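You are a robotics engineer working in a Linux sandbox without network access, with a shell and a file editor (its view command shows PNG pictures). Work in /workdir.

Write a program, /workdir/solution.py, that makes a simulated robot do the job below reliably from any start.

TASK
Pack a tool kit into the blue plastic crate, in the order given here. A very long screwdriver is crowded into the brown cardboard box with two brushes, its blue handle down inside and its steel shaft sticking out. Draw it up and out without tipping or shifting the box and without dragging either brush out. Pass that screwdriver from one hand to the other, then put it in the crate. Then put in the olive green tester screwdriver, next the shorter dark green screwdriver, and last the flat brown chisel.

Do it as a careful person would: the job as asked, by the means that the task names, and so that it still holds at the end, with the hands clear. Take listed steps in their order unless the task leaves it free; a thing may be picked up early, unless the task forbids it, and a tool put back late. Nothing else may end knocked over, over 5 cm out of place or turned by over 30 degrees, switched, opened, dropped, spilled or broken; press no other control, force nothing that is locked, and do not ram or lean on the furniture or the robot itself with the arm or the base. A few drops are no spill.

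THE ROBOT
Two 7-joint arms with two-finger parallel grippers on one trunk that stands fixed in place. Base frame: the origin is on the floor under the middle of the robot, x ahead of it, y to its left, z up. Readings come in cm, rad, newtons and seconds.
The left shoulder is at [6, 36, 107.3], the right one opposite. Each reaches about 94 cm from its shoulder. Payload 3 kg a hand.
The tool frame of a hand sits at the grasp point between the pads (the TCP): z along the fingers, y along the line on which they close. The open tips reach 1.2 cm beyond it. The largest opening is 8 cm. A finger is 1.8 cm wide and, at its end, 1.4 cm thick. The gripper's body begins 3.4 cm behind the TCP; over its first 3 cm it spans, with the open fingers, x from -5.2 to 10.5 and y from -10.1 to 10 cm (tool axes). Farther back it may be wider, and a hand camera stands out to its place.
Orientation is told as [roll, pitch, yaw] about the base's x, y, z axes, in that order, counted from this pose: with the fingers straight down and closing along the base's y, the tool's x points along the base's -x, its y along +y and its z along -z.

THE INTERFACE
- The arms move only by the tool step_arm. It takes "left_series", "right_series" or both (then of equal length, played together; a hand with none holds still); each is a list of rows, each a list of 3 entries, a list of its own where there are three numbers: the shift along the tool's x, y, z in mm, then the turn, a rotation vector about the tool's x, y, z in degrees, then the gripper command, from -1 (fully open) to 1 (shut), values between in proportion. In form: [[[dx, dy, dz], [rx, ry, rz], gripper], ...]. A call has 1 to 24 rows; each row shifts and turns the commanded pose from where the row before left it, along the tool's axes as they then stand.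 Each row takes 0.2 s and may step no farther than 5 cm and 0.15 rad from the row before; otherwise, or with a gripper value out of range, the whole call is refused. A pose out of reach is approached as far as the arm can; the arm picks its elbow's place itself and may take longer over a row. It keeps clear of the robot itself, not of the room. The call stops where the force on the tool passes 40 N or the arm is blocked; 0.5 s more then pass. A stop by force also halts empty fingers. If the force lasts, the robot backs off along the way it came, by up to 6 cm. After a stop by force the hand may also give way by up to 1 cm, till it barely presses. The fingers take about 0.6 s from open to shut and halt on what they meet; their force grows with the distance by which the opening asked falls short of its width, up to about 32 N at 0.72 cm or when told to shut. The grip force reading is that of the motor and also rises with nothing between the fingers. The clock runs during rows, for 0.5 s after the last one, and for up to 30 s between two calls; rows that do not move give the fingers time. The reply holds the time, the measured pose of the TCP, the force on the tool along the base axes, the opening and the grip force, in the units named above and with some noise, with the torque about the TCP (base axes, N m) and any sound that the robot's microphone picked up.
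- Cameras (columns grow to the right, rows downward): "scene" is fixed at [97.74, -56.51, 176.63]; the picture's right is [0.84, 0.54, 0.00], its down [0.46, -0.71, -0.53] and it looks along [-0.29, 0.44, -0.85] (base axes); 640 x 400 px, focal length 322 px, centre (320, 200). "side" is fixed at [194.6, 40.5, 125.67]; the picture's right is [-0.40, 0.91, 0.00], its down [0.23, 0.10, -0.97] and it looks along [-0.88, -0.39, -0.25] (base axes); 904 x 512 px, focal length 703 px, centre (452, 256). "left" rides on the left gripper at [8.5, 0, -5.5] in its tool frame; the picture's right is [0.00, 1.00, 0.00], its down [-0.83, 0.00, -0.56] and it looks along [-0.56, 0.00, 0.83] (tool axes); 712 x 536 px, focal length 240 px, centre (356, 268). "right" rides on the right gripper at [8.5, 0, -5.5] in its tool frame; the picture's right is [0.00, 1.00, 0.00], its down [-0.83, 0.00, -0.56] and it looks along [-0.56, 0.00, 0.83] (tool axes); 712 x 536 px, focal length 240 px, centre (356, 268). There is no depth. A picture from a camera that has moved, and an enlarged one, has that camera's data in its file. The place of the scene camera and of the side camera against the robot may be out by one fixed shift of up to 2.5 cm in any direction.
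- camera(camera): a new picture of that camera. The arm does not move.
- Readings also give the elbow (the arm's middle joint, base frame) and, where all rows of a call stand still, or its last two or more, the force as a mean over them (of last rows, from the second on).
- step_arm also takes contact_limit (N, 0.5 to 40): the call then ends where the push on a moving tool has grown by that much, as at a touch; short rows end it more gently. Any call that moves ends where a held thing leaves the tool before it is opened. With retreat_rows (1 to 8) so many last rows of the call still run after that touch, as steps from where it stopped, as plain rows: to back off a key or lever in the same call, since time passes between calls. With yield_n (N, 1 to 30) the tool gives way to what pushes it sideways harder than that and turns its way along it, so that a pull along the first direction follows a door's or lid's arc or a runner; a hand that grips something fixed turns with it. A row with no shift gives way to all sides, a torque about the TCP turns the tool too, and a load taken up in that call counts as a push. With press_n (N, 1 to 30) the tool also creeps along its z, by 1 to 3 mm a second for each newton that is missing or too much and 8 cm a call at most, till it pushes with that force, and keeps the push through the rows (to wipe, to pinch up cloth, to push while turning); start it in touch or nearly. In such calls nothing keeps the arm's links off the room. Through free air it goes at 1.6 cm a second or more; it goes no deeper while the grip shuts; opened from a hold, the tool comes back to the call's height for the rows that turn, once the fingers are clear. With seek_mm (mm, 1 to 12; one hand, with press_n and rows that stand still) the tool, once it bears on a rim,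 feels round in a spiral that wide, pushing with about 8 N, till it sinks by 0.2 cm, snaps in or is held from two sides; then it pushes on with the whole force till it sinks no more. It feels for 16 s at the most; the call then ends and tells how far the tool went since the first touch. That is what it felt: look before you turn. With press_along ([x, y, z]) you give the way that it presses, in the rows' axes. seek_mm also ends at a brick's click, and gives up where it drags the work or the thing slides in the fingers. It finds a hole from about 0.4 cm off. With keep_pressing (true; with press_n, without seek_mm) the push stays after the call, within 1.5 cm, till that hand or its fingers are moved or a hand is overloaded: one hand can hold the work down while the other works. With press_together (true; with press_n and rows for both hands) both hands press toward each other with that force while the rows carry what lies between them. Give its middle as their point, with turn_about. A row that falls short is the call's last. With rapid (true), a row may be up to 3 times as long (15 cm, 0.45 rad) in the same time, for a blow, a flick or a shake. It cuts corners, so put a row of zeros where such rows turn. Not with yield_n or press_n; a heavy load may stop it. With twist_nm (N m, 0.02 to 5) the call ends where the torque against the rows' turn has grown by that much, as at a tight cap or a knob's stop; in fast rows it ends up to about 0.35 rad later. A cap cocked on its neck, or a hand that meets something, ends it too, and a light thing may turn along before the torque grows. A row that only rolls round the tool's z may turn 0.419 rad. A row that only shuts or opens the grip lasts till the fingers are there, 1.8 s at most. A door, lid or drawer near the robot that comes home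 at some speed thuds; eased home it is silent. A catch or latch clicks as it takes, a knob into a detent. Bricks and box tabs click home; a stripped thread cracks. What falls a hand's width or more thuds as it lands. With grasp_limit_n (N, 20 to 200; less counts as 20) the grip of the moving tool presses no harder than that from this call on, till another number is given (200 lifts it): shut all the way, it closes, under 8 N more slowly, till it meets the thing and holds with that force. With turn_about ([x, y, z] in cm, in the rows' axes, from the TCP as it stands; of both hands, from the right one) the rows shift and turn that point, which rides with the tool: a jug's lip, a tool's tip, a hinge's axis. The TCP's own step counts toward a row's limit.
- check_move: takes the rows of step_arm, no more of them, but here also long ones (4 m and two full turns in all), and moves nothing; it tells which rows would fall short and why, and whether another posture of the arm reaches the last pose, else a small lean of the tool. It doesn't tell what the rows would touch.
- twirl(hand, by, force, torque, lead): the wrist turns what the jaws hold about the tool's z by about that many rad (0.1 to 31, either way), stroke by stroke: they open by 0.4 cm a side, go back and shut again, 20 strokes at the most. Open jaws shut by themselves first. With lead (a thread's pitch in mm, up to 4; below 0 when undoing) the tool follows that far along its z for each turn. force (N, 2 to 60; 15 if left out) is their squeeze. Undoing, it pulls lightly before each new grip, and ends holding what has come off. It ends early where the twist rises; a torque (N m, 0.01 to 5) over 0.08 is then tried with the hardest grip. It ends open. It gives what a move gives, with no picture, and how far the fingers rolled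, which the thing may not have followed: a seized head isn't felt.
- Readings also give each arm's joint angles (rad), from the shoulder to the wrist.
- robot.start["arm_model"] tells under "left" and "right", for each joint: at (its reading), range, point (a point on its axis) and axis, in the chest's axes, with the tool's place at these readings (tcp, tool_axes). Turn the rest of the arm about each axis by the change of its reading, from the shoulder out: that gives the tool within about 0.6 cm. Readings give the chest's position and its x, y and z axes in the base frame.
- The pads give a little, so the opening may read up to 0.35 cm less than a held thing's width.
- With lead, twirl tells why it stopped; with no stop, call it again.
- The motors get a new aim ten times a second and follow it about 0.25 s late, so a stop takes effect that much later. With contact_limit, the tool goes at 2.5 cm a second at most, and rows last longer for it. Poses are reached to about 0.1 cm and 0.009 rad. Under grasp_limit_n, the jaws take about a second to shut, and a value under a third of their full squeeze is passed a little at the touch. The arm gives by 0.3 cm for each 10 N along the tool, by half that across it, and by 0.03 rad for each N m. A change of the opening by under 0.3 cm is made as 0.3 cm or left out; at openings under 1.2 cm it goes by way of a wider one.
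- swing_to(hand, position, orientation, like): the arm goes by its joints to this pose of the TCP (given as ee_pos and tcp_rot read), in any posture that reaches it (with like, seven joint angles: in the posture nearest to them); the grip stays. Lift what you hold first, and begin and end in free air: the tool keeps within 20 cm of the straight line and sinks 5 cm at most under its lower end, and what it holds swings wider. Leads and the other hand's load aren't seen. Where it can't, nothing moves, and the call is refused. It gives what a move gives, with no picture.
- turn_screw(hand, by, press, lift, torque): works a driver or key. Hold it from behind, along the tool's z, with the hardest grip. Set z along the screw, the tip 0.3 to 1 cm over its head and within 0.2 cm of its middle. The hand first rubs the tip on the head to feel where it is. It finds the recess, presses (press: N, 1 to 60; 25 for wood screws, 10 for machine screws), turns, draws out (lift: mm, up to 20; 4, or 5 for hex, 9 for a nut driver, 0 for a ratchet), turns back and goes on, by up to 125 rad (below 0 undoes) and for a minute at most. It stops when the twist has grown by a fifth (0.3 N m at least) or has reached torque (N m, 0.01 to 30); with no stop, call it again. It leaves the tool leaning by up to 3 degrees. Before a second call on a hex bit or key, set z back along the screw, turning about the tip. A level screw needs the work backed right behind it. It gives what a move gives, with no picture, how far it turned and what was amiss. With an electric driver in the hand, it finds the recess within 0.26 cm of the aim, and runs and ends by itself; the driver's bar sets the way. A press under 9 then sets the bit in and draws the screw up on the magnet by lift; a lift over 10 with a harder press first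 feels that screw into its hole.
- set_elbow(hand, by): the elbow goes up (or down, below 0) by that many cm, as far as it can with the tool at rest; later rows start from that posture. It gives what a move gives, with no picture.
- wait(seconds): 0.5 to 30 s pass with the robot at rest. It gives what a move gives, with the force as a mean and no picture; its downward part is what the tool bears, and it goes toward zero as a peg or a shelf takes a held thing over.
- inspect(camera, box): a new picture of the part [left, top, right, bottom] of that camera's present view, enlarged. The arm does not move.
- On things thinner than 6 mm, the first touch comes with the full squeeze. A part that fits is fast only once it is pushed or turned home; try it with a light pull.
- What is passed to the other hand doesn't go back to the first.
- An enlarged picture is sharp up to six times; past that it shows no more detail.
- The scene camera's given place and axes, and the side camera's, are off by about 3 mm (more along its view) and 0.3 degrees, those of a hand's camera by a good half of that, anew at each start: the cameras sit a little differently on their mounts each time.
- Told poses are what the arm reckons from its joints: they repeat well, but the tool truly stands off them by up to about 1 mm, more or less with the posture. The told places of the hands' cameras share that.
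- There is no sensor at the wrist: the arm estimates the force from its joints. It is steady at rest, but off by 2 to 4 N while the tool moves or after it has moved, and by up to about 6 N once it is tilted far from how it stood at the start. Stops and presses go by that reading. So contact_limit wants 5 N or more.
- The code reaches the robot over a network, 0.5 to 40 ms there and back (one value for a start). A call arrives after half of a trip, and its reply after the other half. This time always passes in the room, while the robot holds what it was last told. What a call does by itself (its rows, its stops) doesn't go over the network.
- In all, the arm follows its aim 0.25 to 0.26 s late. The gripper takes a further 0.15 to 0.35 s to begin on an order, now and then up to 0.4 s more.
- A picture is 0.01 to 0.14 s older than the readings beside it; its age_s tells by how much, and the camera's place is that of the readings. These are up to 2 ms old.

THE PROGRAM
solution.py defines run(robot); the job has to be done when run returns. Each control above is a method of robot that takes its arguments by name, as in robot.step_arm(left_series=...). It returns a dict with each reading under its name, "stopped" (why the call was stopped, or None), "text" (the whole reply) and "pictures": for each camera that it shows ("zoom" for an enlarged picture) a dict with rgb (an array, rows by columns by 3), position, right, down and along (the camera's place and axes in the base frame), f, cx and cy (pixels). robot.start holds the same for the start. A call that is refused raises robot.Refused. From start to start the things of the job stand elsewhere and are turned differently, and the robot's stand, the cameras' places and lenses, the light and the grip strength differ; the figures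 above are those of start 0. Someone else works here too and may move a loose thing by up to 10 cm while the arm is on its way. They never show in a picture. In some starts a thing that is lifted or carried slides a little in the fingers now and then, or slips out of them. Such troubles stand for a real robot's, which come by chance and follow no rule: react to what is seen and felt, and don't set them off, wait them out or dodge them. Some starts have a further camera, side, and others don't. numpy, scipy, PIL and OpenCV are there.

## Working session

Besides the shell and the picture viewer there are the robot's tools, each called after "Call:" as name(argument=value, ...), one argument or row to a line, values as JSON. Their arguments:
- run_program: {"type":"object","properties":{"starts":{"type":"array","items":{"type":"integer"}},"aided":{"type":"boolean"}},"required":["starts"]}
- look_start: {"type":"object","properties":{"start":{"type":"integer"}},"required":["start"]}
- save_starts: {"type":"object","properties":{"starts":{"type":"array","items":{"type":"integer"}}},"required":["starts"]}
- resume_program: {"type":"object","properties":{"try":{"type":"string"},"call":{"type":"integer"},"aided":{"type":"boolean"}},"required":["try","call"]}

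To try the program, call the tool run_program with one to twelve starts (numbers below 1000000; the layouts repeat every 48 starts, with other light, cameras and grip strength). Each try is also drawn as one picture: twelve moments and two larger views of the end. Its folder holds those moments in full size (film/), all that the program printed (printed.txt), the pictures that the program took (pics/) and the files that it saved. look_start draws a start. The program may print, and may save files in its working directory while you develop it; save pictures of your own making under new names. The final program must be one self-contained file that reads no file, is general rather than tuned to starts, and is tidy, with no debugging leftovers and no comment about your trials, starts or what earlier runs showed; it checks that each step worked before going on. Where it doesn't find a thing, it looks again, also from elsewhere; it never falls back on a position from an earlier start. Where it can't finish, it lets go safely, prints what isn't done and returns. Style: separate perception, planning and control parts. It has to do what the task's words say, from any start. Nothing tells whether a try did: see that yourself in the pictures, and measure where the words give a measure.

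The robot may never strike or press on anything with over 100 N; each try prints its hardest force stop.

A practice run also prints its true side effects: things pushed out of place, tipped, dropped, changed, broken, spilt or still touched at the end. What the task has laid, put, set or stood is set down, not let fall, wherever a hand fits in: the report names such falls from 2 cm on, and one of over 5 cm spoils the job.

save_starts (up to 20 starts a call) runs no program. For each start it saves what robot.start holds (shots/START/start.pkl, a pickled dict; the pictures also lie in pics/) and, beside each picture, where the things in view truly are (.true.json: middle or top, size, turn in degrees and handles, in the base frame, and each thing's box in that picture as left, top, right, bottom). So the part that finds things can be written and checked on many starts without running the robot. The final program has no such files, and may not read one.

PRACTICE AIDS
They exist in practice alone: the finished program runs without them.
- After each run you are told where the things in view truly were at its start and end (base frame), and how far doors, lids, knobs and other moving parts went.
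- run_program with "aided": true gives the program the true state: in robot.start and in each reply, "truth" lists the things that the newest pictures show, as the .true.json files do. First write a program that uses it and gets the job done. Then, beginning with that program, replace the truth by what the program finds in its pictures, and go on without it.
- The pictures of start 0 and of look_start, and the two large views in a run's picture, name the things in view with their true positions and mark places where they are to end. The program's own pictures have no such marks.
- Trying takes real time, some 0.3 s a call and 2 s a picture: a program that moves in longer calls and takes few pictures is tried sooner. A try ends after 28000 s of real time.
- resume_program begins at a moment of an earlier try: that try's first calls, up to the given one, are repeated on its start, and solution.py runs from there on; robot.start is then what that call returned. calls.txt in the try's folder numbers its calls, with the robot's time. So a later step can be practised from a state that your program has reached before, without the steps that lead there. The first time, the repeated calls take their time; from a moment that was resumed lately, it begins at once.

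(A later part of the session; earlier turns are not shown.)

```bash
cd /workdir; cat src/e_job.py
```

```text
# =============================================================================
# The job
# =============================================================================

PARKING = {hand: hand_pose((50, side * 52, 121), -side * 0.5, -0.2) for hand, side in SIDE.items()}
SURVEY = {"left": hand_pose((66, 14, 120), 0, 0.05), "right": hand_pose((66, -26, 120), 0, 0.05)}
SURVEY_CROSS = np.array([(5.5, 0, 0), (0, 4, 0), (-4, 0, 0), (0, -6, 0), (0, 0, 0)])
SURVEY_SHIFTS = np.array([(0, 0, 0), (4, 10, 2), (-6, 4, 5)])
MOST_STEPS = 30
MOST_REPEATS = 5
MOST_NUDGES = 3
MOST_STRAY = 16.0
AWKWARD = 11.0


class Job:
    """Packs the kit tool by tool; after a setback it looks again and goes on from what it finds."""

    def __init__(self, robot):
        self.rig = Rig(robot)
        self.room = self.planner = self.crate_in_scene = None
        self.scene, self.overviews = self.rig.first_views["scene"], []
        self.packer = self.packer_grips = self.hold = self.doubted = None
        self.last_seen = {}
        self.passed = False
        self.relaid, self.nudges, self.packed = set(), Counter(), []

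    # ---- looking ------------------------------------------------------------

    def survey_from(self, shift):
        views = {hand: [] for hand in SIDE}
        for step in SURVEY_CROSS:
            self.rig.glide({hand: shifted(SURVEY[hand], shift + step) for hand in SIDE})
            for hand in SIDE:
                views[hand].append(self.rig.look(hand))
        points, colours = zip(*(stereo_cloud(cross[-1], cross[:-1]) for cross in views.values()))
        self.overviews = views["left"][::2] + views["right"][-1:]
        return build_room(np.vstack(points), np.vstack(colours), self.overviews)

    def survey(self):
        """Builds the room's model and notes where the tools lie."""
        rig = self.rig
        for shift in SURVEY_SHIFTS:
            try:
                self.room = room = self.survey_from(shift)
                break
            except Setback as setback:
                print(f"Survey: {setback}; looking from elsewhere.")
        else:
            raise Halt("the bench with the crate was not found")
        self.planner = Planner(rig.arms, room, rig.mishaps)
        self.packer = "left" if room.crate[1, 3] > 0 else "right"
        self.crate_in_scene = seek_crate(self.scene, room.crate, 4, rise=2.5)[0]
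        views = [rig.look_closely(hand, patch(np.r_[rig.tcp(hand)[:2, 3], room.level], (25, 28))) for hand in SIDE]
        for tool in KIT:
            self.note(tool, sight_tool(views, room, tool, np.array([60, 0, room.level]), np.array([40, 55])))
        room.set_clutter(true_clutter(room))
        if LONG not in room.tools and self.note(LONG, sight_standing(self.overviews, room, LONG)) is not None:
            room.set_clutter(room.clutter[LONG.distance(room.tools[LONG], room.clutter) > 2.5])

    def crate_moved(self):
        """Follows the crate in the scene camera; tells whether it stands elsewhere than it did."""
        view, before = self.rig.look("scene"), self.crate_in_scene
        T = follow_crate(view, self.scene, before)
        if T is None:
            return False
        self.room.move_crate(self.room.crate @ inverse(before) @ T)
        self.scene, self.crate_in_scene = view, T
        print("The crate has been moved.")
        return True

    def note(self, tool, sightings):
        """Enters the best sighting of a tool in the room's model, or strikes the tool from it."""
        self.room.tools.pop(tool, None)
        if sightings and sightings[0].score > LEAST_SCORE:
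            self.room.tools[tool] = sightings[0].pose
            self.last_seen[tool] = tool.point(sightings[0].pose)
        return self.room.tools.get(tool)

    def look_over(self, target, eyes):
        """A view down on a place, from whichever hand has the better way to it."""
        rig, options = self.rig, []
        for hand in SIDE:
            with suppress(Setback):
                T, price = self.planner.overlook(hand, rig.tcp(hand), target, rig.body(OTHER[hand]), eyes)
                options.append((price, hand, T))
        if not options:
            raise Setback("no hand can look at the place")
        _, hand, T = min(options, key=lambda option: option[0])
        self.travel(hand, T)
        rig.grip(hand, FULL_OPENING)
        view = rig.look_closely(hand, patch(target, (24, 24)))
        eyes.append(view.eye)
        return view

    def locate(self, tool):
        """Where a tool lies; if that is not known, the hands look for it from place to place."""
        eyes, last_seen = [], self.last_seen.get(tool)
        if tool is LONG and tool not in self.room.tools and last_seen is not None and self.room.over_box(last_seen, 3):
            for hand in SIDE:
                self.travel(hand, SURVEY[hand])
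            self.survey()
        for target in self.planner.search_places(last_seen):
            if tool in self.room.tools:
                break
            with suppress(Setback):
                self.note(tool, sight_tool([self.look_over(target, eyes)], self.room, tool, target, 28))
        if tool not in self.room.tools:
            raise Halt(f"the {tool.name} was not found")
        return self.room.tools[tool]

    def watch(self, tcp):
        """Takes the free hand to where it sees the held tool from the side, with its hand at tcp."""
        rig, hand = self.rig, self.hold.hand
        watcher, bodies = OTHER[hand], np.vstack([rig.body(hand), rig.arms[hand].body(tcp)])
        self.travel(watcher, self.planner.side_view(rig.tcp(watcher), self.hold, tcp, bodies))

    def review_grip(self):
        """Has the free hand's camera measure how the held tool sits, if need be from a better
        place; tells whether that has changed."""
        rig, hold = self.rig, self.hold
        tcp = rig.tcp(hold.hand)
        ends, margin = carry(tcp, hold.ends()), 3 + 0.2 * hold.lever
        for again in (False, True):
            if again:
                self.watch(tcp)
            view = rig.look_closely(OTHER[hold.hand], corners(ends.min(0) - margin, ends.max(0) + margin))
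            sighting = sight_held(view, hold, tcp)
            self.check_hold()
            if sighting.score > SURE_SCORE and sighting.shown > 0.2:
                self.hold = Hold(hold.hand, hold.tool, inverse(tcp) @ sighting.pose)
                break
        return np.linalg.norm(self.hold.ends() - hold.ends(), axis=1).max() > 1.2

    # ---- moving -------------------------------------------------------------

    def holds(self, hand):
        return self.hold is not None and self.hold.hand == hand

    def check_hold(self):
        """Makes sure that the fingers still hold the tool."""
        hold = self.hold
        if hold and self.rig.opening(hold.hand) < 0.5 * min(width for _, _, width in hold.tool.grips):
            self.last_seen[hold.tool] = hold.tool.point(self.rig.tcp(hold.hand) @ hold.grip, hold.tool.balance)
            self.hold = None
            raise Setback(f"the {hold.tool.name} slipped out of the {hold.hand} hand")

    def route(self, hand, goal):
        rig, other = self.rig, self.rig.body(OTHER[hand])
        if self.holds(OTHER[hand]):
            other = np.vstack([other, self.hold.balls(rig.tcp(OTHER[hand]))])
        opening = max(rig.opening(hand), rig.asked[hand])
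        return self.planner.route(hand, rig.tcp(hand), goal, opening, self.hold if self.holds(hand) else None, other)

    def follow(self, hand, route):
        for T in route:
            self.rig.glide({hand: T}, 0.8 if self.holds(hand) else 1.0)
            self.check_hold()
            if self.rig.stray(hand) > MOST_STRAY:
                raise Setback(f"the {hand} elbow has strayed")
            self.rig.lift_elbow(hand)

    def travel(self, hand, goal):
        """Takes a hand to a goal by a clear route; the other hand makes way if it has to."""
        if np.sum(gap(self.rig.tcp(hand), goal)) > 0.05:
            try:
                route = self.route(hand, goal)
            except Setback:
                self.park(OTHER[hand])
                route = self.route(hand, goal)
            self.follow(hand, route)

    def park(self, hand):
        """Takes an empty hand out of the way."""
        if not self.holds(hand) and gap(self.rig.tcp(hand), PARKING[hand])[0] > 2:
            self.follow(hand, self.route(hand, PARKING[hand]))

    # ---- the steps ----------------------------------------------------------

    def hand_for(self, tool):
        """The hand that has to take a tool up for its next step."""
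        return OTHER[self.packer] if tool is LONG and not self.passed else self.packer

    def purpose(self, tool):
        """What a tool is taken up for: the bounds of that step's parameters, and its cost for a hold."""
        planner = self.planner
        if self.hand_for(tool) == self.packer:
            return planner.stow_bounds(tool), planner.stow_cost
        self.packer_grips = grips = planner.stowing_grips(self.packer, tool)
        return planner.MEETING_BOUNDS, lambda hold, p: planner.meeting_cost(hold, grips, p)

    def choose_plan(self, tool, T):
        """The way to take a tool, for its next step or for laying it nearer;
        if there is none, the way to push it out into the open."""
        planner, hand = self.planner, self.hand_for(tool)
        if T[2, 0] > 0.5:
            return planner.draw(hand, tool, T, *self.purpose(tool))
        best, price = None, np.inf
        with suppress(Setback):
            best, price = planner.pick(hand, tool, T, *self.purpose(tool))
        if price < 5:
            return best
        price -= planner.stowing_grips(self.packer, tool)[1].min()
        helpers = (hand,) if tool is LONG and self.passed else SIDE
        for helper in () if best and tool in self.relaid else helpers:
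            with suppress(Setback):
                pick, cost = planner.relay(helper, tool, T, hand)
                if cost < price:
                    best, price = pick, cost
        if best and price > AWKWARD and self.nudges[tool] < MOST_NUDGES:
            with suppress(Setback):
                return planner.nudge(helpers, tool, T)
        return best or planner.nudge(helpers, tool, T)

    def last_look(self, hand, tool, T):
        """Makes sure that a tool still lies at T, by the fingers; a second look at the same place overrules it."""
        view = self.rig.look(hand)
        there = fit_lying(view, view.clear, self.room, tool, T)
        overruled = self.doubted is not None and gap(self.doubted, T)[0] < 1.0
        self.doubted = None
        if there.shown > 0.15 and there.edges < LEAST_EDGES and not overruled:
            self.doubted = T
            raise Setback(f"the {tool.name} no longer lies by the fingers")

    def approach(self, plan, expected):
        """Brings the fingers down to a tool and tells how it lies and how much higher the bench was felt;
        or None if a close look shows that the plan no longer suits it."""
        rig, room, hand, tool = self.rig, self.room, plan.hand, plan.tool
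        self.park(OTHER[hand])
        rig.asked[hand] = float(plan.opening)
        self.travel(hand, backed(plan.aim(expected, room.floor(tool.point(expected))), STAND_OFF))
        T = self.note(tool, sight_again(rig.look(hand), room, tool, expected))
        if T is None:
            raise Setback(f"the {tool.name} is not where it was seen")
        if tool.flat and T[:3, 0] @ expected[:3, 0] < 0:
            T = T @ pose(spin(EZ, np.pi), tool.length * EX)
        T = self.planner.adapt(plan, expected, T)
        if T is None:
            return None
        aim = plan.aim(T, room.floor(tool.point(T)))
        rig.glide({hand: backed(aim, STAND_OFF - 2)})
        error = rig.touch_down(hand, shifted(aim, -SKIM * EZ))
        if error is not None:
            rig.glide({hand: shifted(rig.tcp(hand), SKIM * EZ)})
        self.last_look(hand, tool, shifted(T, (error or 0.0) * EZ))
        return T, error or 0.0

    def take_up(self, pick, T, error):
        """Shuts the fingers on the tool that lies between them and lifts it."""
        rig, room, hand, tool = self.rig, self.room, pick.hand, pick.tool
        hold = pick.grasp(T, room.floor(tool.point(T)))[1]
        rig.pinch(hand, hold.width, 0.5 + 4 * abs(pick.way[3]))
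        self.hold = hold
        del room.tools[tool]
        room.relevel(error)
        rig.creep(hand, shifted(rig.tcp(hand), LIFT * EZ))
        if pick.relay:
            self.lay_nearer()

    def push(self, nudge, T):
        """Pushes the tool that lies by the finger; where it ends up has to be seen."""
        rig, hand = self.rig, nudge.hand
        del self.room.tools[nudge.tool]
        self.nudges[nudge.tool] += 1
        rig.creep(hand, shifted(rig.tcp(hand), nudge.stroke(T, self.room.level)[2] + SKIM * EZ), np.inf)
        rig.creep(hand, backed(rig.tcp(hand), STAND_OFF))

    def draw_out(self, draw, expected):
        """Takes the tool that stands in the box by its shaft, frees it from the rim and draws it up
        along its length, bit by bit; if the box or a brush comes along, it lets the tool down again."""
        rig, room, hand, tool = self.rig, self.room, draw.hand, draw.tool
        height = self.planner.drawing_height()
        self.park(OTHER[hand])
        rig.asked[hand] = draw.opening
        self.travel(hand, backed(draw.stages(expected, height)[0][0], STAND_OFF))
        T = self.note(tool, [fit_standing([rig.look(hand), *self.overviews], room, tool, expected)])
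        if T is None:
            raise Setback(f"the {tool.name} is not where it was seen")
        (aim, freed, drawn), hold = draw.stages(T, height)
        rig.creep(hand, aim, 0.6)
        rig.pinch(hand, hold.width, 0.45)
        self.hold, before = hold, rig.look("scene")
        del room.tools[tool]
        rim = carry(room.box, np.vstack(rectangle_sides(*BOX_SIZE[:2], 0)) @ np.eye(2, 3) + BOX_SIZE * EZ)
        for place in np.linspace(freed, drawn, 4):
            if not rig.creep(hand, place, np.inf) or not unchanged(rig.look("scene"), before, np.vstack([rim, room.box_contents()])):
                rig.mishaps.append(freed)
                rig.creep(hand, freed, np.inf)
                rig.creep(hand, aim, np.inf)
                rig.grip(hand, draw.opening)
                self.hold = None
                rig.creep(hand, backed(rig.tcp(hand), STAND_OFF))
                raise Setback(f"the {tool.name} caught on the box or on a brush")

    def fetch(self, tool):
        """Takes a tool up, or pushes it to where it can be taken."""
        expected = self.locate(tool)
        try:
            plan = self.choose_plan(tool, expected)
        except Setback:
            del self.room.tools[tool]
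            raise
        if isinstance(plan, Draw):
            return self.draw_out(plan, expected)
        reached = self.approach(plan, expected)
        if reached and isinstance(plan, Pick):
            self.take_up(plan, *reached)
        elif reached:
            self.push(plan, reached[0])

    def hand_over(self):
        """Passes the held tool to the other hand."""
        rig, planned = self.rig, self.hold
        giver, taker, tool = planned.hand, OTHER[planned.hand], planned.tool
        giving, taking, taken = self.planner.meet(planned, self.packer_grips, rig.tcp(giver))
        opening = float(taken.width + 3.5)
        if separation(rig.body(taker), place_balls(giving, HAND)) < 15:
            self.park(taker)
        self.travel(giver, giving)
        rig.asked[taker] = opening
        self.travel(taker, backed(taking, STAND_OFF))
        self.review_grip()
        aim = rig.tcp(giver) @ self.hold.grip @ inverse(giving @ planned.grip) @ taking
        if gap(aim, taking)[0] > 4:
            return
        self.travel(taker, backed(aim, STAND_OFF - 2))
        rig.creep(taker, aim, 0.6)
        self.check_hold()
        try:
            rig.pinch(taker, taken.width, 0.45)
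        except Setback:
            rig.creep(taker, backed(aim, STAND_OFF))
            raise
        self.hold, self.passed = taken, True
        rig.grip(giver, planned.width + 3.5)
        rig.creep(giver, backed(rig.tcp(giver), STAND_OFF))
        self.check_hold()

    def release(self, rise):
        """Lets go of the tool, which rests on something, and rises; tells where it should now lie."""
        rig, hand, tool = self.rig, self.hold.hand, self.hold.tool
        self.check_hold()
        T = rig.tcp(hand) @ self.hold.grip
        rig.grip(hand, self.hold.width + RELEASE_GAP)
        self.hold = None
        self.last_seen[tool] = middle = tool.point(T)
        self.room.tools[tool] = tool.lying_at(middle, heading(T), self.room.floor(middle))
        rig.creep(hand, shifted(rig.tcp(hand), rise * EZ))
        return self.room.tools[tool]

    def set_down(self, berth):
        """Lowers the held tool to its berth and lets go; tells where it should now lie."""
        rig, hand = self.rig, self.hold.hand
        if berth.gap > 0.3:
            rig.creep(hand, berth.tcp, 1.0)
        elif rig.touch_down(hand, shifted(berth.tcp, -berth.gap * EZ), 1.2) is not None:
            rig.glide({hand: shifted(rig.tcp(hand), (SKIM + abs(berth.tcp[2, 1]) * RELEASE_GAP / 2) * EZ)})
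        return self.release(berth.rise)

    def lay_nearer(self):
        """Lays the held tool on the open bench, where the hand that needs it can take it well."""
        hand, tool = self.hold.hand, self.hold.tool
        berth = self.planner.rest(self.hold, self.rig.tcp(hand), self.hand_for(tool))
        self.travel(hand, shifted(berth.tcp, berth.rise * EZ))
        self.relaid.add(tool)
        self.set_down(berth)

    def stow(self):
        """Lays the held tool in the crate and makes sure that it lies there."""
        rig, room, hand, tool = self.rig, self.room, self.hold.hand, self.hold.tool
        self.crate_moved()
        try:
            berth = self.planner.stow(self.hold, rig.tcp(hand))
        except Setback:
            return self.lay_nearer()
        entry = shifted(berth.tcp, berth.rise * EZ)
        if tool is LONG:
            self.watch(entry)
        self.travel(hand, entry)
        if self.crate_moved() or (tool is LONG and self.review_grip()):
            return
        expected = self.set_down(berth)
        self.note(tool, sight_again(rig.look(hand), room, tool, expected))
        if self.crate_moved():
            room.tools.pop(tool, None)
        if room.in_crate(tool.point(self.locate(tool))):
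            self.packed.append(tool)

    def untangle(self, hand):
        """Brings an arm whose elbow has strayed back to its usual posture, stretched out high over the bench."""
        rig = self.rig
        self.park(OTHER[hand])
        high = rig.tcp(hand)
        high[2, 3] = max(high[2, 3], self.room.level + 40)
        rig.creep(hand, high, np.inf)
        rig.unwind(hand)
        rig.glide({hand: hand_pose((72, SIDE[hand] * 26, high[2, 3]), coordinates(rig.tcp(hand))[5])})
        rig.lift_elbow(hand)
        rig.resume_posture(hand)

    def recover(self):
        """After a setback, draws the empty hands back from whatever they are near."""
        if self.hold:
            with suppress(Setback):
                self.rig.grip(self.hold.hand, 0)
                self.check_hold()
        for hand in SIDE:
            T = self.rig.tcp(hand)
            if not self.holds(hand) and T[2, 3] < self.room.level + 6:
                with suppress(Setback):
                    self.rig.grip(hand, max(self.rig.opening(hand), self.rig.asked[hand]))
                    self.rig.creep(hand, shifted(T, 6 * EZ) if self.room.in_crate(T[:3, 3]) else backed(T, 8))
            if self.rig.stray(hand) > MOST_STRAY:
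                with suppress(Setback):
                    self.untangle(hand)

    def advance(self, tool):
        """Takes the next step with a tool."""
        if self.hold is None:
            self.fetch(tool)
        elif self.hold.hand != self.hand_for(tool):
            self.lay_nearer()
        elif self.hold.hand == self.packer:
            self.stow()
        else:
            self.hand_over()

    def pack(self, tool):
        """Takes steps with a tool till it has been seen to lie in the crate."""
        setbacks = Counter()
        for _ in range(MOST_STEPS):
            try:
                self.advance(tool)
            except Setback as setback:
                print(f"Setback: {setback}.")
                setbacks[str(setback)] += 1
                self.recover()
            if tool in self.packed:
                print(f"The {tool.name} is in the crate.")
                return
            if max(setbacks.values(), default=0) > MOST_REPEATS:
                break
        if self.hold or self.hand_for(tool) != self.packer or not self.room.in_crate(tool.point(self.locate(tool))):
            raise Halt(f"the {tool.name} could not be packed")
        print(f"The {tool.name} lies in the crate as it fell; no hand can take it up to set it down again.")
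        self.packed.append(tool)

    def lower_here(self):
        """Sets the held tool down on whatever is under it."""
        hand, tcp = self.hold.hand, self.rig.tcp(self.hold.hand)
        height = self.planner.headroom(np.vstack([self.hold.balls(tcp), self.rig.body(hand)]))
        self.rig.touch_down(hand, shifted(tcp, -height * EZ), np.inf)
        self.rig.glide({hand: shifted(self.rig.tcp(hand), 3 * SKIM * EZ)})
        self.release(2 * LIFT)

    def finish(self):
        """Sets down what is still held and takes the hands out of the way."""
        for way in (self.lay_nearer, self.lower_here):
            if self.hold:
                with suppress(Setback):
                    way()
        for hand in (*SIDE, *SIDE):
            with suppress(Setback):
                self.park(hand)


def run(robot):
    job = Job(robot)
    try:
        job.survey()
        for tool in KIT:
            job.pack(tool)
    except Halt as reason:
        print(f"Stopped: {reason}.")
        print("Not packed: " + ", ".join(tool.name for tool in KIT if tool not in job.packed) + ".")
    if job.planner:
        job.finish()
```

```bash
cd /workdir; cat src/c_planning.py
```

```text
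# =============================================================================
# Planning
# =============================================================================

LEAST_SLACK = 0.25
SKIM = 0.1
STAND_OFF = 11.0
LIFT = 3.5
RELEASE_GAP = 1.6
SWING = 0.2
NUDGE_GAP = 0.9


def patch(centre, half):
    """The corners of a level patch round a point."""
    return corners(centre - np.r_[half, 0], centre + np.r_[half, 0])


def least(balls, distances):
    return (distances - balls[..., 3]).min(-1)


def separation(a, b):
    """The least gap between two sets of balls."""
    a, b = a.astype(np.float32), b.astype(np.float32)
    squares = dot(a[..., :3], a[..., :3]) + np.swapaxes(dot(b[..., :3], b[..., :3]), -1, -2)
    squares -= 2 * a[..., :3] @ np.swapaxes(b[..., :3], -1, -2)
    return (np.sqrt(np.abs(squares)) - a[..., 3:] - b[..., None, :, 3]).min((-1, -2))


def backed(T, by):
    """A hand's pose drawn back along its fingers."""
    return shifted(T, -T[..., :3, 2] * by)


def lean(T):
    return np.arccos(np.clip(-T[..., 2, 2], -1, 1))


def effort_of(start, goals):
    """A small cost for how far a hand has to go and to turn."""
    cosine = ((start[:3, :3] * goals[..., :3, :3]).sum((-1, -2)) - 1) / 2
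    return 0.015 * np.linalg.norm(goals[..., :3, 3] - start[:3, 3], axis=-1) + 0.3 * np.arccos(np.clip(cosine, -1, 1))


def strain(*slacks):
    """A cost for each row of slacks that grows as one runs out; over 100 once one has."""
    slacks = np.column_stack(slacks)
    short = np.maximum(LEAST_SLACK - slacks, 0)
    return (3 * np.exp(-np.maximum(slacks, 0) / 0.6) + 10 * short).sum(1) + 100 * short.any(1)


def optimise(cost, bounds, rng, effort=1.0, hints=()):
    """The cheapest parameters that a random search within the bounds finds, and their cost.
    Hints are parameters that are worth trying."""
    low, high = np.array(bounds, float).T

    def costs(rows):
        return np.concatenate([cost(part.T) for part in np.array_split(rows, 1 + len(rows) // 300)])

    pool = np.clip(np.vstack([rng.uniform(low, high, (int(1500 * effort), len(low))), *hints]), low, high)
    price = costs(pool)
    for spread, lines in ((0.15, 40), (0.1, 28), (0.07, 20), (0.05, 14), (0.03, 10), (0.03, 6), (0.015, 4), (0.008, 3)):
        kept = np.argsort(price)[:int(lines * effort + 0.5)]
        steps = rng.normal(0, spread, (len(kept), 400 // lines, len(low))) * (high - low)
        steps *= rng.random(steps.shape) < 0.6
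        steps[:, 0] = 0
        tried = np.clip(pool[kept, None] + steps, low, high)
        prices = costs(tried.reshape(-1, len(low))).reshape(len(kept), -1)
        pool, price = tried[np.arange(len(kept)), prices.argmin(1)], prices.min(1)
    return pool[price.argmin()], price.min()


def cheapest_path(lengths, least_strains, strain_of, most_checks=250):
    """The cheapest chain of legs from point 0 to point 1, or None. The true strain of a leg,
    strain_of(i, j), is worked out only once the leg looks worth taking."""
    prices, known = lengths + least_strains + 0.3, np.zeros(lengths.shape, bool)
    while True:
        usable = (prices < 100) & (known | (known.sum() < 2 * most_checks))
        following = csgraph.dijkstra(prices * usable, indices=1, return_predecessors=True)[1]
        if following[0] < 0:
            return None
        path = [0]
        while path[-1] != 1:
            path.append(following[path[-1]])
        unknown = [(i, j) for i, j in zip(path, path[1:]) if not known[i, j]]
        if not unknown:
            return path
        for i, j in unknown:
            prices[i, j] = prices[j, i] = lengths[i, j] + strain_of(i, j)
            known[i, j] = known[j, i] = True


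def square_grip(s, flip, pitch):
    """The pose of a tool in a hand that holds it at s, pitched about the line of closing."""
    rot = spin(EY, pitch) @ spin(EZ, np.pi * (flip > 0)) @ FINGERS_DOWN
    return inverse(pose(rot, np.multiply.outer(s, EX)))


@dataclass
class Pick:
    """A way to take a lying tool: the place along it, and the hand's flip, pitch and skew."""
    hand: str
    tool: Tool
    way: np.ndarray
    relay: bool = False     # whether the tool is only to be laid where it can be taken better

    @property
    def opening(self):
        width, skew = self.tool.grip_near(self.way[0])[1], np.abs(self.way[3])
        return np.minimum((width + 2 * PAD_HALF_WIDTH * np.sin(skew)) / np.cos(skew) + 2.6, FULL_OPENING)

    def grasp(self, T, floor):
        """The hand's pose on the tool that lies at T, and the hold that it gives."""
        s, flip, pitch, skew = self.way
        s = self.tool.grip_near(s)[0]
        rot = spin(EY, pitch) @ spin(EZ, np.pi * (flip > 0)) @ FINGERS_DOWN
        pos = self.tool.point(T, s)
        pos[..., 2] = floor + SKIM + fingertip_depth(rot, 0)
        grip = inverse(pose(spin(EZ, heading(T)) @ rot, pos)) @ T
        return pose(spin(EZ, heading(T) + skew) @ rot, pos), Hold(self.hand, self.tool, grip)

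    def aim(self, T, floor):
        return self.grasp(T, floor)[0]


@dataclass
class Nudge:
    """A way to push a lying tool with one open finger: the place along it (beyond it for its ends),
    the side, the push's veer and length, and the hand's yaw, pitch and roll."""
    hand: str
    tool: Tool
    way: np.ndarray
    opening = FULL_OPENING

    def stroke(self, T, floor):
        """The hand's pose beside the tool that lies at T, the point that it pushes, and the push."""
        place, side, veer, length, yaw, pitch, roll = self.way
        s = np.clip(place, 0, self.tool.length)
        endwise = s != place
        inward = np.where(endwise, np.pi * (place > s), -np.copysign(np.pi / 2, side))
        normal, way = (spin(EZ, heading(T) + inward + turn)[..., 0] for turn in (0, veer))
        point = self.tool.point(T, s)
        finger = (point - normal * (PAD_HALF_WIDTH + ~endwise * self.tool.radius(s))[..., None] - NUDGE_GAP * way
                  + spin(EZ, heading(T))[:, 1] * (0.35 * side * endwise)[..., None])
        rot = spin(EZ, heading(T) + yaw) @ spin(EY, pitch) @ spin(EX, roll) @ FINGERS_DOWN
        pos = finger + rot[..., 1] * np.copysign((FULL_OPENING + PAD_THICKNESS) / 2, rot[..., 2, 1:2]) - 0.6 * rot[..., 2]
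        pos[..., 2] = floor + SKIM + fingertip_depth(rot, FULL_OPENING)
        return pose(rot, pos), point, way * (length * np.where(endwise, 0.6, 1) + NUDGE_GAP)[..., None]

    def aim(self, T, floor):
        return self.stroke(T, floor)[0]


@dataclass
class Draw:
    """A way to draw a standing tool out of the box: the place along it, the hand's flip, pitch and roll
    round it, and the two turns about its butt that free it from the rim."""
    hand: str
    tool: Tool
    way: np.ndarray
    opening = 4.5

    def stages(self, T, height):
        """The hand's poses with the tool as it stands at T, freed, and drawn up to a height; and the hold."""
        s, flip, pitch, roll, *turns = self.way
        hold = Hold(self.hand, self.tool, square_grip(s, flip, pitch))
        freed = T @ pose(spin(np.stack([0 * roll, *turns], -1)))
        drawn = shifted(freed, freed[..., :3, 0] * (height - T[2, 3]) / freed[..., 2, :1])
        in_tool = pose(spin(EX, roll)) @ inverse(hold.grip)
        return np.stack([stage @ in_tool for stage in (T, freed, drawn)]), hold


@dataclass
class Berth:
    """Where a hand lets go of a tool, how far above that it comes in, and the gap left under it."""
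    tcp: np.ndarray
    rise: float
    gap: float


class Planner:
    """Chooses grasps, places and routes that the arms can reach without touching anything."""

    def __init__(self, arms, room, mishaps=()):
        self.arms, self.room, self.mishaps = arms, room, mishaps
        self.rng = np.random.default_rng(0)
        self.stowings = defaultdict(list)   # for each tool, the grips and berths in the crate found so far

    def search(self, cost, bounds, what, hints=()):
        for effort in (1.0, 3.0):
            best, price = optimise(cost, bounds, self.rng, effort, hints)
            if price < 100:
                return best, price
        raise Setback(f"there is no clear way to {what}")

    def wariness(self, tcp):
        """A cost for poses that are like those at which a hand was held up."""
        return sum(6 * np.exp(-effort_of(T, tcp) / 0.12) for T in self.mishaps)

    def clearance(self, balls):
        return least(balls, self.room.distance(balls[..., :3]))

    def tool_clearance(self, balls, but):
        return least(balls, self.room.tool_distance(balls[..., :3], but))

    def litter(self, balls):
        """How likely bits too low to be seen lie by the balls, from 0 to 1; they lie round the clutter."""
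        return np.exp(-np.maximum(least(balls, self.room.clutter_distance(balls[..., :3])), 0) / 8)

    def headroom(self, balls):
        return least(balls, balls[..., 2] - self.room.floor(balls[..., :3]))

    def slacks(self, hand, poses, opening):
        """What a hand has to spare at each of the poses: in reach, in roll, in the wrist,
        between hand or arm and what stands about, and between palm and bench."""
        arm, limits = self.arms[hand].posture(poses)
        body = place_balls(poses, hand_balls(opening))
        free = [self.clearance(body), self.clearance(arm), self.headroom(body[..., FINGERS:, :]) - 0.6]
        return np.concatenate([limits, np.stack(free, -1)], -1)

    # ---- picking up ---------------------------------------------------------

    def pick_bounds(self, tool):
        return [(tool.grips[0][0], tool.grips[-1][1]), (-1, 1), (-0.75, 0.75), (-0.9, 0.9)]

    def pick_cost(self, pick, T):
        tcp, hold = pick.grasp(T, self.room.floor(pick.tool.point(T)))
        poses = np.stack([tcp, shifted(tcp, EZ * LIFT), backed(tcp, STAND_OFF * 0.6), backed(tcp, STAND_OFF)])
        body = place_balls(tcp, hand_balls(pick.opening))
        lying, squared = place_balls(T, pick.tool.balls()), hold.balls(tcp)
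        room_to_turn = self.clearance(squared) + max(1.5 - self.clearance(lying), 0)
        room_to_turn += np.clip(LEAST_SLACK - room_to_turn, 0, 1.0)
        cost = strain(self.slacks(pick.hand, poses, pick.opening).min(0), self.tool_clearance(body, pick.tool),
                      self.tool_clearance(body[:, FINGERS:], None), room_to_turn)
        skew = np.abs(pick.way[3])
        cost += skew * hold.lever * (0.4 + 0.1 * hold.lever * self.litter(squared)) + 8 * skew ** 2
        return cost + 1.5 * lean(tcp) ** 2 + pick.tool.imbalance(hold.place) + self.wariness(tcp), hold

    def adapt(self, plan, expected, seen):
        """The pose of the tool for a pick or a nudge to aim at: the seen one, or one a little toward
        the expected one if that keeps the hand clear. None if the plan no longer suits."""
        tool, single = plan.tool, replace(plan, way=plan.way[:, None])
        floor = self.room.floor(tool.point(seen))
        distance, angle = gap(plan.aim(seen, floor), plan.aim(expected, floor))
        shift, turn = tool.point(expected) - tool.point(seen), wrap(heading(expected) - heading(seen))
        for share in (0, 0.35, 0.7, 1):
            T = tool.lying_at(tool.point(seen) + share * shift, heading(seen) + share * turn, floor)
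            cost = self.pick_cost(single, T)[0] if isinstance(plan, Pick) else self.nudge_cost(single, T)
            if cost[0] < 100 and distance < 2.0 and angle < 0.25 and share * distance < 0.6:
                return T
        return None

    def pick(self, hand, tool, T, bounds=(), sequel=lambda hold, rest: 0.0):
        """The best way to take a tool, counting the cost of what the hold is then used for."""
        def cost(p):
            price, hold = self.pick_cost(Pick(hand, tool, p[:4]), T)
            return price + sequel(hold, p[4:])

        best, price = self.search(cost, self.pick_bounds(tool) + list(bounds), f"take the {tool.name}")
        return Pick(hand, tool, best[:4]), price

    def relay(self, hand, tool, T, taker):
        """The best way to take a tool only to lay it where the taker can take it better, and its cost."""
        pick, price = self.pick(hand, tool, T, self.rest_bounds(tool), lambda hold, p: self.rest_cost(hold, p, taker))
        return replace(pick, relay=True), price + 1 + 0.2 * tool.length

    # ---- drawing a tool out of the box --------------------------------------

    def drawing_height(self):
        """The height at which a tool's butt is clear of the box and of what sticks out of it."""
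        return self.room.box_contents()[:, 2].max(initial=self.room.level + BOX_SIZE[2]) + 3

    def draw(self, hand, tool, T, bounds, sequel):
        """The best way to draw a tool out, with the widest passage for its handle between rim and brushes."""
        def cost(p):
            poses, hold = Draw(hand, tool, p[:6]).stages(T, height)
            passage = tool.point(poses[1] @ hold.grip, np.arange(tool.handle, tool.length - 8)[:, None])
            free = np.minimum(room.clutter_distance(passage), block_distance(passage, room.box, BOX_SIZE, BOX_WALL))
            poses = np.stack([*poses, backed(poses[0], STAND_OFF / 2), backed(poses[0], STAND_OFF)])
            price = strain(self.slacks(hand, poses, Draw.opening).min(0),
                           self.tool_clearance(place_balls(poses[[0, 3]], HAND[FINGERS:]), None).min(0))
            price += 8 * np.exp(tool.radius(tool.handle / 2) - free.min(0)) + 20 * (p[4] ** 2 + p[5] ** 2)
            return price + 0.2 * tool.imbalance(p[0]) + self.wariness(poses[1]) + sequel(hold, p[6:])

        room, height = self.room, self.drawing_height()
        ways = [tool.grips[-1][:2], (-1, 1), (-0.75, 0.75), (-np.pi, np.pi), (-0.3, 0.3), (-0.3, 0.3)]
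        return Draw(hand, tool, self.search(cost, ways + list(bounds), f"draw the {tool.name} out")[0][:6])

    # ---- pushing a tool out into the open -----------------------------------

    def openness(self, points, tool):
        """How much room a hand has round points of a tool."""
        return np.minimum(np.minimum(self.room.distance(points + 3 * EZ), 3 * self.room.tool_distance(points, tool)), 11)

    def nudge_cost(self, nudge, T):
        tool = nudge.tool
        start, point, push = nudge.stroke(T, self.room.floor(tool.point(T)))
        poses = np.stack([backed(start, STAND_OFF), backed(start, 4), start, shifted(start, push),
                          backed(shifted(start, push), STAND_OFF)])
        bodies = place_balls(poses, hand_balls(nudge.opening))
        lying, pushed = (place_balls(place, tool.balls()) for place in (T, shifted(T[None].repeat(len(push), 0), push)))
        gain = self.openness(point + push, tool) - self.openness(point, tool)
        cost = strain(self.slacks(nudge.hand, poses, nudge.opening).min(0) + (0, 0, 0, 0, 0, 0.3),
                      self.tool_clearance(bodies, tool).min(0), self.tool_clearance(bodies[:3], None).min(0),
                      self.clearance(pushed) - min(self.clearance(lying), 0), self.tool_clearance(pushed, tool) + 0.5,
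                      self.room.inland(pushed).min(-1) / 2 - 0.5, gain - 0.5)
< truncated lines 310-327 >
...berth for a place (x, y in a frame), heading, roll, dip and gap; and the tool's fall."""
        x, y, yaw, roll, dip, gap_left = p
        tool, gap_left = hold.tool, np.maximum(gap_left, 0)
        rot = spin(EZ, yaw) @ spin(EY, tool.slope + dip) @ spin(EX, roll)
        rot = frame[:3, :3] @ rot @ np.swapaxes(hold.grip[..., :3, :3], -1, -2)
        balls = hold.balls(pose(rot))
        depth = np.maximum(-least(balls, balls[..., 2]), fingertip_depth(rot, hold.width + RELEASE_GAP))
        pos = frame[:3, 3] + np.multiply.outer(x, frame[:3, 0]) + np.multiply.outer(y, frame[:3, 1])
        floor = self.room.floor(pos)
        pos[..., 2] = floor + depth + gap_left
        tcp = pose(rot, pos)
        fall = tool.point(tcp @ hold.grip, tool.balance)[..., 2] - (floor + tool.lying - tool.slope * tool.balance)
        rise = np.where(self.room.in_crate(pos), CRATE_SIZE[2] - CRATE_FLOOR + 2 - gap_left, LIFT) + SWING * hold.lever
        return Berth(tcp, rise, gap_left), fall

    def berth_cost(self, hold, berth, fall, p):
        poses = np.stack([shifted(berth.tcp, np.multiply.outer(berth.rise * k, EZ)) for k in (0, 0.33, 0.67, 1)])
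        opening = hold.width + RELEASE_GAP
        low = np.concatenate([place_balls(berth.tcp, hand_balls(opening)), hold.balls(berth.tcp)], -2)
        cost = strain(self.slacks(hold.hand, poses, opening).min(0), 0.8 * self.tool_clearance(low, hold.tool) + 0.1,
                      4.3 - fall)
        tilt = 0.4 * lean(berth.tcp) ** 2 + (6 if hold.tool.flat else 1.5) * p[3] ** 2 + 3 * p[4] ** 2
        cost += tilt + self.wariness(berth.tcp)
        return cost + 0.5 * np.maximum(fall, 0) ** 2 + 3 * np.maximum(fall - 1.5, 0) + 0.5 * (berth.gap > 0)

    def stow_bounds(self, tool):
        x, y = CRATE_SIZE[:2] / 2 - CRATE_WALL - 3
        roll = 0.3 if tool.flat else 0.6
        return [(-x, x), (-y, y), (-np.pi, np.pi), (-roll, roll), (-0.36, 4.0 / tool.length), (-4, 3)]

    def stow_cost(self, hold, p):
        berth, fall = self.berth(hold, self.room.crate, p)
        balls = place_balls(inverse(self.room.crate), hold.balls(berth.tcp))
        inside = CRATE_SIZE[:2] / 2 - CRATE_WALL - np.abs(balls[..., :2]) - balls[..., 3:]
        return self.berth_cost(hold, berth, fall, p) + strain(inside.min(-2))

    def stow(self, hold, tcp):
        def cost(p):
            return self.stow_cost(hold, p) + effort_of(tcp, self.berth(hold, self.room.crate, p)[0].tcp)

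        hints = [way[3:] for way in self.stowings[hold.tool]]
        best, _ = self.search(cost, self.stow_bounds(hold.tool), f"lay the {hold.tool.name} in the crate", hints)
        return self.berth(hold, self.room.crate, best)[0]

    def rest_bounds(self, tool):
        return [(45, 85), (-30, 30), (-np.pi, np.pi), (-0.1, 0.1), (-0.05, 0.05), (0, 0)]

    def rest_cost(self, hold, p, taker):
        """The cost of laying a tool on the bench for a hand to take it up again from above."""
        berth, fall = self.berth(hold, pose(), p)
        balls, T = hold.balls(berth.tcp), berth.tcp @ hold.grip
        grips = hold.tool.point(T, hold.tool.grip_near(hold.tool.balance * np.array([[0.4], [1.1], [1.9]]))[0])
        again = [self.slacks(taker, hand_pose(grips + EZ, heading(T) + turn), 5.0).min(0) for turn in (0, np.pi)]
        open_bench = strain(self.room.inland(balls).min(-1) / 4 - 0.5, self.clearance(balls) / 3,
                            self.tool_clearance(balls, hold.tool) / 2, np.where(self.room.in_crate(T[..., :3, 3]), -9, 9))
        cost = self.berth_cost(hold, berth, fall, p) + open_bench + 4 * self.litter(balls)
        return cost + np.minimum(*(strain(s) for s in again))

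    def rest(self, hold, tcp, taker):
        def cost(p):
            return self.rest_cost(hold, p, taker) + effort_of(tcp, self.berth(hold, pose(), p)[0].tcp)

        best, _ = self.search(cost, self.rest_bounds(hold.tool), f"lay the {hold.tool.name} on the bench")
        return self.berth(hold, pose(), best)[0]

    # ---- passing from hand to hand ------------------------------------------

    MEETING_BOUNDS = [(45, 80), (-22, 22), (6, 26), (-np.pi, np.pi), (-0.9, 0.9), (-0.9, 0.9), (0, 1)]

    def stowing_grips(self, hand, tool):
        """Grips from which a hand can lay a tool in the crate, and their costs."""
        def grip(p):
            return square_grip(*p[:3])

        def cost(p):
            return self.stow_cost(Hold(hand, tool, grip(p)), p[3:]) + 0.5 * p[2] ** 2 + 1.5 * tool.imbalance(p[0])

        for effort in (1.0, 3.0):
            found = [optimise(cost, [stretch[:2], (flip, flip), (-0.6, 0.6)] + self.stow_bounds(tool),
                              self.rng, effort, self.stowings[tool]) for stretch in tool.grips for flip in (-1, 1)]
            found = [(way, price) for way, price in found if price < 100]
            if found:
                self.stowings[tool] += [way for way, _ in found]
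                return np.array([grip(way) for way, _ in found]), np.array([price for _, price in found])
        raise Setback(f"there is no clear way to lay the {tool.name} in the crate")

    def meeting(self, hold, grips, p):
        """The poses of giver and taker, the taker's hold and its cost, for a place (x, y, height),
        a heading, the two hands' rolls about the tool and a choice among the taker's grips."""
        x, y, height, yaw, giver_roll, taker_roll, choice = p
        choice = np.minimum(choice * len(grips[0]), len(grips[0]) - 1).astype(int)
        taken = Hold(OTHER[hold.hand], hold.tool, grips[0][choice])
        T = pose(spin(EZ, yaw), np.stack([x, y, self.room.level + height], -1)) @ pose(pos=-hold.tool.balance * EX)
        giver, taker = (T @ pose(spin(EX, roll)) @ inverse(h.grip) for roll, h in ((giver_roll, hold), (taker_roll, taken)))
        return giver, taker, taken, grips[1][choice]

    def meeting_cost(self, hold, grips, p):
        giver, taker, taken, cost = self.meeting(hold, grips, p)
        hands, arms = [], []
        for h, tcp in ((hold, giver), (taken, taker)):
            poses = np.stack([tcp, backed(tcp, STAND_OFF)])
            hands.append(place_balls(poses, hand_balls(h.width + 3.5)))
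            arms.append(self.arms[h.hand].posture(poses)[0])
            cost = cost + strain(self.slacks(h.hand, poses, h.width + 3.5).min(0) - (0.5, 0, 0.5, 1, 1, 3))
            cost = cost + 0.3 * lean(tcp) ** 2
        bodies = [np.concatenate([hand[..., FINGERS::2, :], arm], -2) for hand, arm in zip(hands, arms)]
        apart = [separation(a, b) for k in (0, 1) for a, b in ((arms[k][0], bodies[1 - k][0]), (bodies[k][1], bodies[1 - k][0]))]
        uncrossed = SIDE[taken.hand] * (backed(taker, 20) - backed(giver, 20))[:, 1, 3]
        balls = hold.balls(giver, SWING)
        cost += strain(separation(hands[0][0], hands[1][0]) / 1.5 - 0.7, np.min(apart, 0) / 2 - 1.5, uncrossed / 8 - 0.5,
                       self.clearance(balls) / 2 - 0.5, self.room.inland(balls).min(-1) / 4,
                       np.where(self.room.in_crate(balls[..., :3]).any(-1), -9, 9))
        return cost + 0.04 * p[2] + 1.0 * np.cos(p[4] - p[5]) ** 2

    def meet(self, hold, grips, tcp):
        """Where the hands meet: the giver's pose, the taker's, and the hold that the taker gets."""
        def cost(p):
            return self.meeting_cost(hold, grips, p) + effort_of(tcp, self.meeting(hold, grips, p)[0])

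        best, _ = self.search(cost, self.MEETING_BOUNDS, f"pass the {hold.tool.name}")
        return self.meeting(hold, grips, best)[:3]

    # ---- looking ------------------------------------------------------------

    def viewpoint(self, hand, now, points, other, flaw):
        """A pose from which a hand's camera has the points in view, and its cost.
        flaw(eye, lines) is the caller's cost for places of the camera and its lines of sight."""
        def cost(tcp):
            eye = carry(tcp, CAMERA_PLACE[None])
            lines = np.linspace(points, eye, 24)[1:]
            body = np.concatenate([place_balls(tcp, HAND[::8]), self.arms[hand].posture(tcp)[0]], -2)
            price = strain(self.slacks(hand, tcp, FULL_OPENING) - (2.5, 0, 1, 3, 3, 6), separation(body, other[::4]) / 3 - 4)
            price += 20 * (1 - dot(unit(points.mean(0) - eye[:, 0]), tcp[:, :3, :3] @ CAMERA_AIM)[:, 0])
            price += 3 * np.exp(-np.maximum(self.room.distance(lines).min(0), 0) / 1.5).mean(-1)
            return price + flaw(eye[:, 0], lines) + effort_of(now, tcp)

        heights = self.room.level + np.array([14, 48])
        bounds = [(38, 90), (-55, 55), heights, (-np.pi, np.pi), (-1.0, 0.6)]
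        best, price = self.search(lambda p: cost(hand_pose(p[:3].T, p[3], p[4])), bounds, "look")
        staying = cost(now[None])[0] - 1.0
        return (now, staying) if staying < price else (hand_pose(best[:3], *best[3:]), price)

    def overlook(self, hand, now, target, other, earlier):
        """A pose that looks down on a place from elsewhere than the earlier eyes did, and its cost."""
        def flaw(eye, _):
            repeats = sum(4 * np.exp(-np.linalg.norm(eye - seen, axis=1) / 12) for seen in earlier)
            return repeats + 6 * (1 + unit(target - eye)[:, 2]) + (np.linalg.norm(target - eye, axis=1) / 20 - 2) ** 2

        return self.viewpoint(hand, now, patch(target, (4, 4))[::2], other, flaw)

    def search_places(self, last_seen):
        """Places at which to look for a tool: where it was last seen, then all over the bench."""
        places = np.column_stack(combinations((58.0, 84.0), np.arange(-44.0, 45, 22)))
        places = np.vstack([self.room.crate[:2, 3], places[self.room.inland(places) > -5]])
        centre = (60, 0) if last_seen is None else last_seen[:2]
        places = sorted(places, key=lambda place: np.linalg.norm(place - centre))
        return [np.r_[place, self.room.level] for place in [centre] * 2 + places * 2]

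    def side_view(self, now, hold, tcp, other):
        """A pose from which the free hand sees the held tool from the side."""
        points = hold.tool.point(tcp @ hold.grip, np.linspace(0, hold.tool.length, 7))

        def flaw(eye, lines):
            rays = points.mean(0) - eye
            hidden = block_distance(lines, backed(tcp, 30), np.array([7, 21, 26.6])).min(0) < 0.5
            return (4 * hidden.mean(-1) + 4 * (1 - np.abs(unit(rays) @ tcp[:3, 1])) ** 2
                    + (np.linalg.norm(rays, axis=1) / 50 - 0.9) ** 2)

        return self.viewpoint(OTHER[hold.hand], now, points, other, flaw)[0]

    # ---- routes -------------------------------------------------------------

    def route_slacks(self, hand, poses, opening, hold, swing, other):
        body = place_balls(poses, hand_balls(opening))
        if hold:
            body = np.concatenate([body, hold.balls(poses, swing)], -2)
        everything = np.concatenate([body, self.arms[hand].posture(poses)[0]], -2)
        free = [self.clearance(body) - 1.0, self.headroom(body) - 1.0, body[..., 0].min(-1) - 22,
                self.tool_clearance(body, hold and hold.tool) - 0.5, separation(everything, other) - 2.0]
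        return np.concatenate([self.slacks(hand, poses, opening), np.stack(free, -1)], -1)

    def hazard(self, hold, poses):
        """How badly a tool would land if it fell: far, by a wall or near the bench's edge."""
        points = hold.tool.point(poses @ hold.grip, np.linspace(0, hold.tool.length, 5)[:, None])
        height = points[..., 2].mean(0) - self.room.level
        points[..., 2] = self.room.level + 2
        crowded = np.exp(-np.maximum(self.room.distance(points), 0) / 5).mean(0)
        return 0.04 * height + 1.5 * crowded + 2 * np.exp(-np.maximum(self.room.inland(points[1]), 0) / 5)

    def way_points(self, a, b, count, aside):
        """The two ends of a route, places above them and aside from them, and places strewn about between them."""
        heights = np.arange(min(a[2], b[2]), max(a[2], b[2], self.room.level + 45), 3.0)
        above = [np.r_[c[:2], z, c[3:]] for c in (a, b) for z in (*heights, a[2], b[2]) if z > c[2] + 1]
        above += [c + np.r_[spin(EZ, turn) @ (distance, 0, rise), 0, 0, 0] for c in (a, b) for distance in aside
                  for turn in np.arange(8) * np.pi / 4 for rise in (3, 22)]
        shares = np.clip(self.rng.uniform(-0.4, 1.4, (count, 2)), 0, 1)
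        strewn = a + (b - a) * np.repeat(shares, 3, axis=1)
        strewn[:, :2] += self.rng.normal(0, 10, (count, 2)) * (self.rng.random((count, 1)) < 0.7)
        strewn[:, 2] = self.rng.choice(heights, count)
        return np.vstack([a, b, *above, strewn])

    def blocked_legs(self, poses):
        """For each pair of poses, whether the straight way between them leads the palm into something."""
        palms = backed(poses, 7)[:, :3, 3].astype(np.float32)
        return self.room.distance(np.linspace(palms[:, None], palms, 16)[1:-1]).min(0) < 2.8

    def route(self, hand, start, goal, opening, hold, other):
        """Poses that lead a hand, with what it holds, to a goal and keep it clear of all."""
        def roll_to_spare(end):
            return min(self.arms[hand].posture(from_coordinates(np.linspace(a, end, 90)))[1][:, 1].min(), 0)

        def slacks(c):
            nearness = np.clip(1.3 - np.linalg.norm(c[:, :3] - [[a[:3]], [b[:3]]], axis=-1) / 10, 0, 1)
            return (self.route_slacks(hand, from_coordinates(c), opening, hold, swing, other)
                    + (nearness[..., None] * allowance[:, None]).max(0))

        def leg_strain(i, j):
            return strain(slacks(np.linspace(points[i], points[j], int(sizes[i, j] / 2.5) + 2)).min(0)[None])[0]

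        a, b = coordinates(start), coordinates(goal)
        turn = wrap(b[5] - a[5])
        b = max((np.r_[b[:5], a[5] + t] for t in (turn, turn - np.copysign(2 * np.pi, turn))), key=roll_to_spare)
        for count, aside, swing in ((150, (), SWING), (0, (), SWING), (60, (7, 14), SWING / 2), (0, (5, 10, 18), 0)):
            allowance = np.maximum(0.6 - self.route_slacks(hand, np.stack([start, goal]), opening, hold, swing, other), 0)
            points = self.way_points(a, b, count, aside)
            crowding = strain(slacks(points))
            points, crowding = points[crowding < 100], crowding[crowding < 100]
            poses = from_coordinates(points)
            sizes = leg_size(points[:, None], points) @ (1, max(hold.lever, 12) if hold else 12)
            rates = 0.02 + 0.04 * (self.hazard(hold, poses) if hold else 0 * crowding)
            path = cheapest_path(0.3 + sizes * (rates[:, None] + rates) / 2,
                                 np.maximum(crowding[:, None], crowding) + 100 * self.blocked_legs(poses), leg_strain)
            if path:
                break
        else:
            raise Setback(f"there is no clear route for the {hand} hand")
        return [from_coordinates(c) for p, q in zip(points[path], points[path[1:]])
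                for c in np.linspace(p, q, int(abs(q[5] - p[5]) / 2.2) + 2)[1:]]
```

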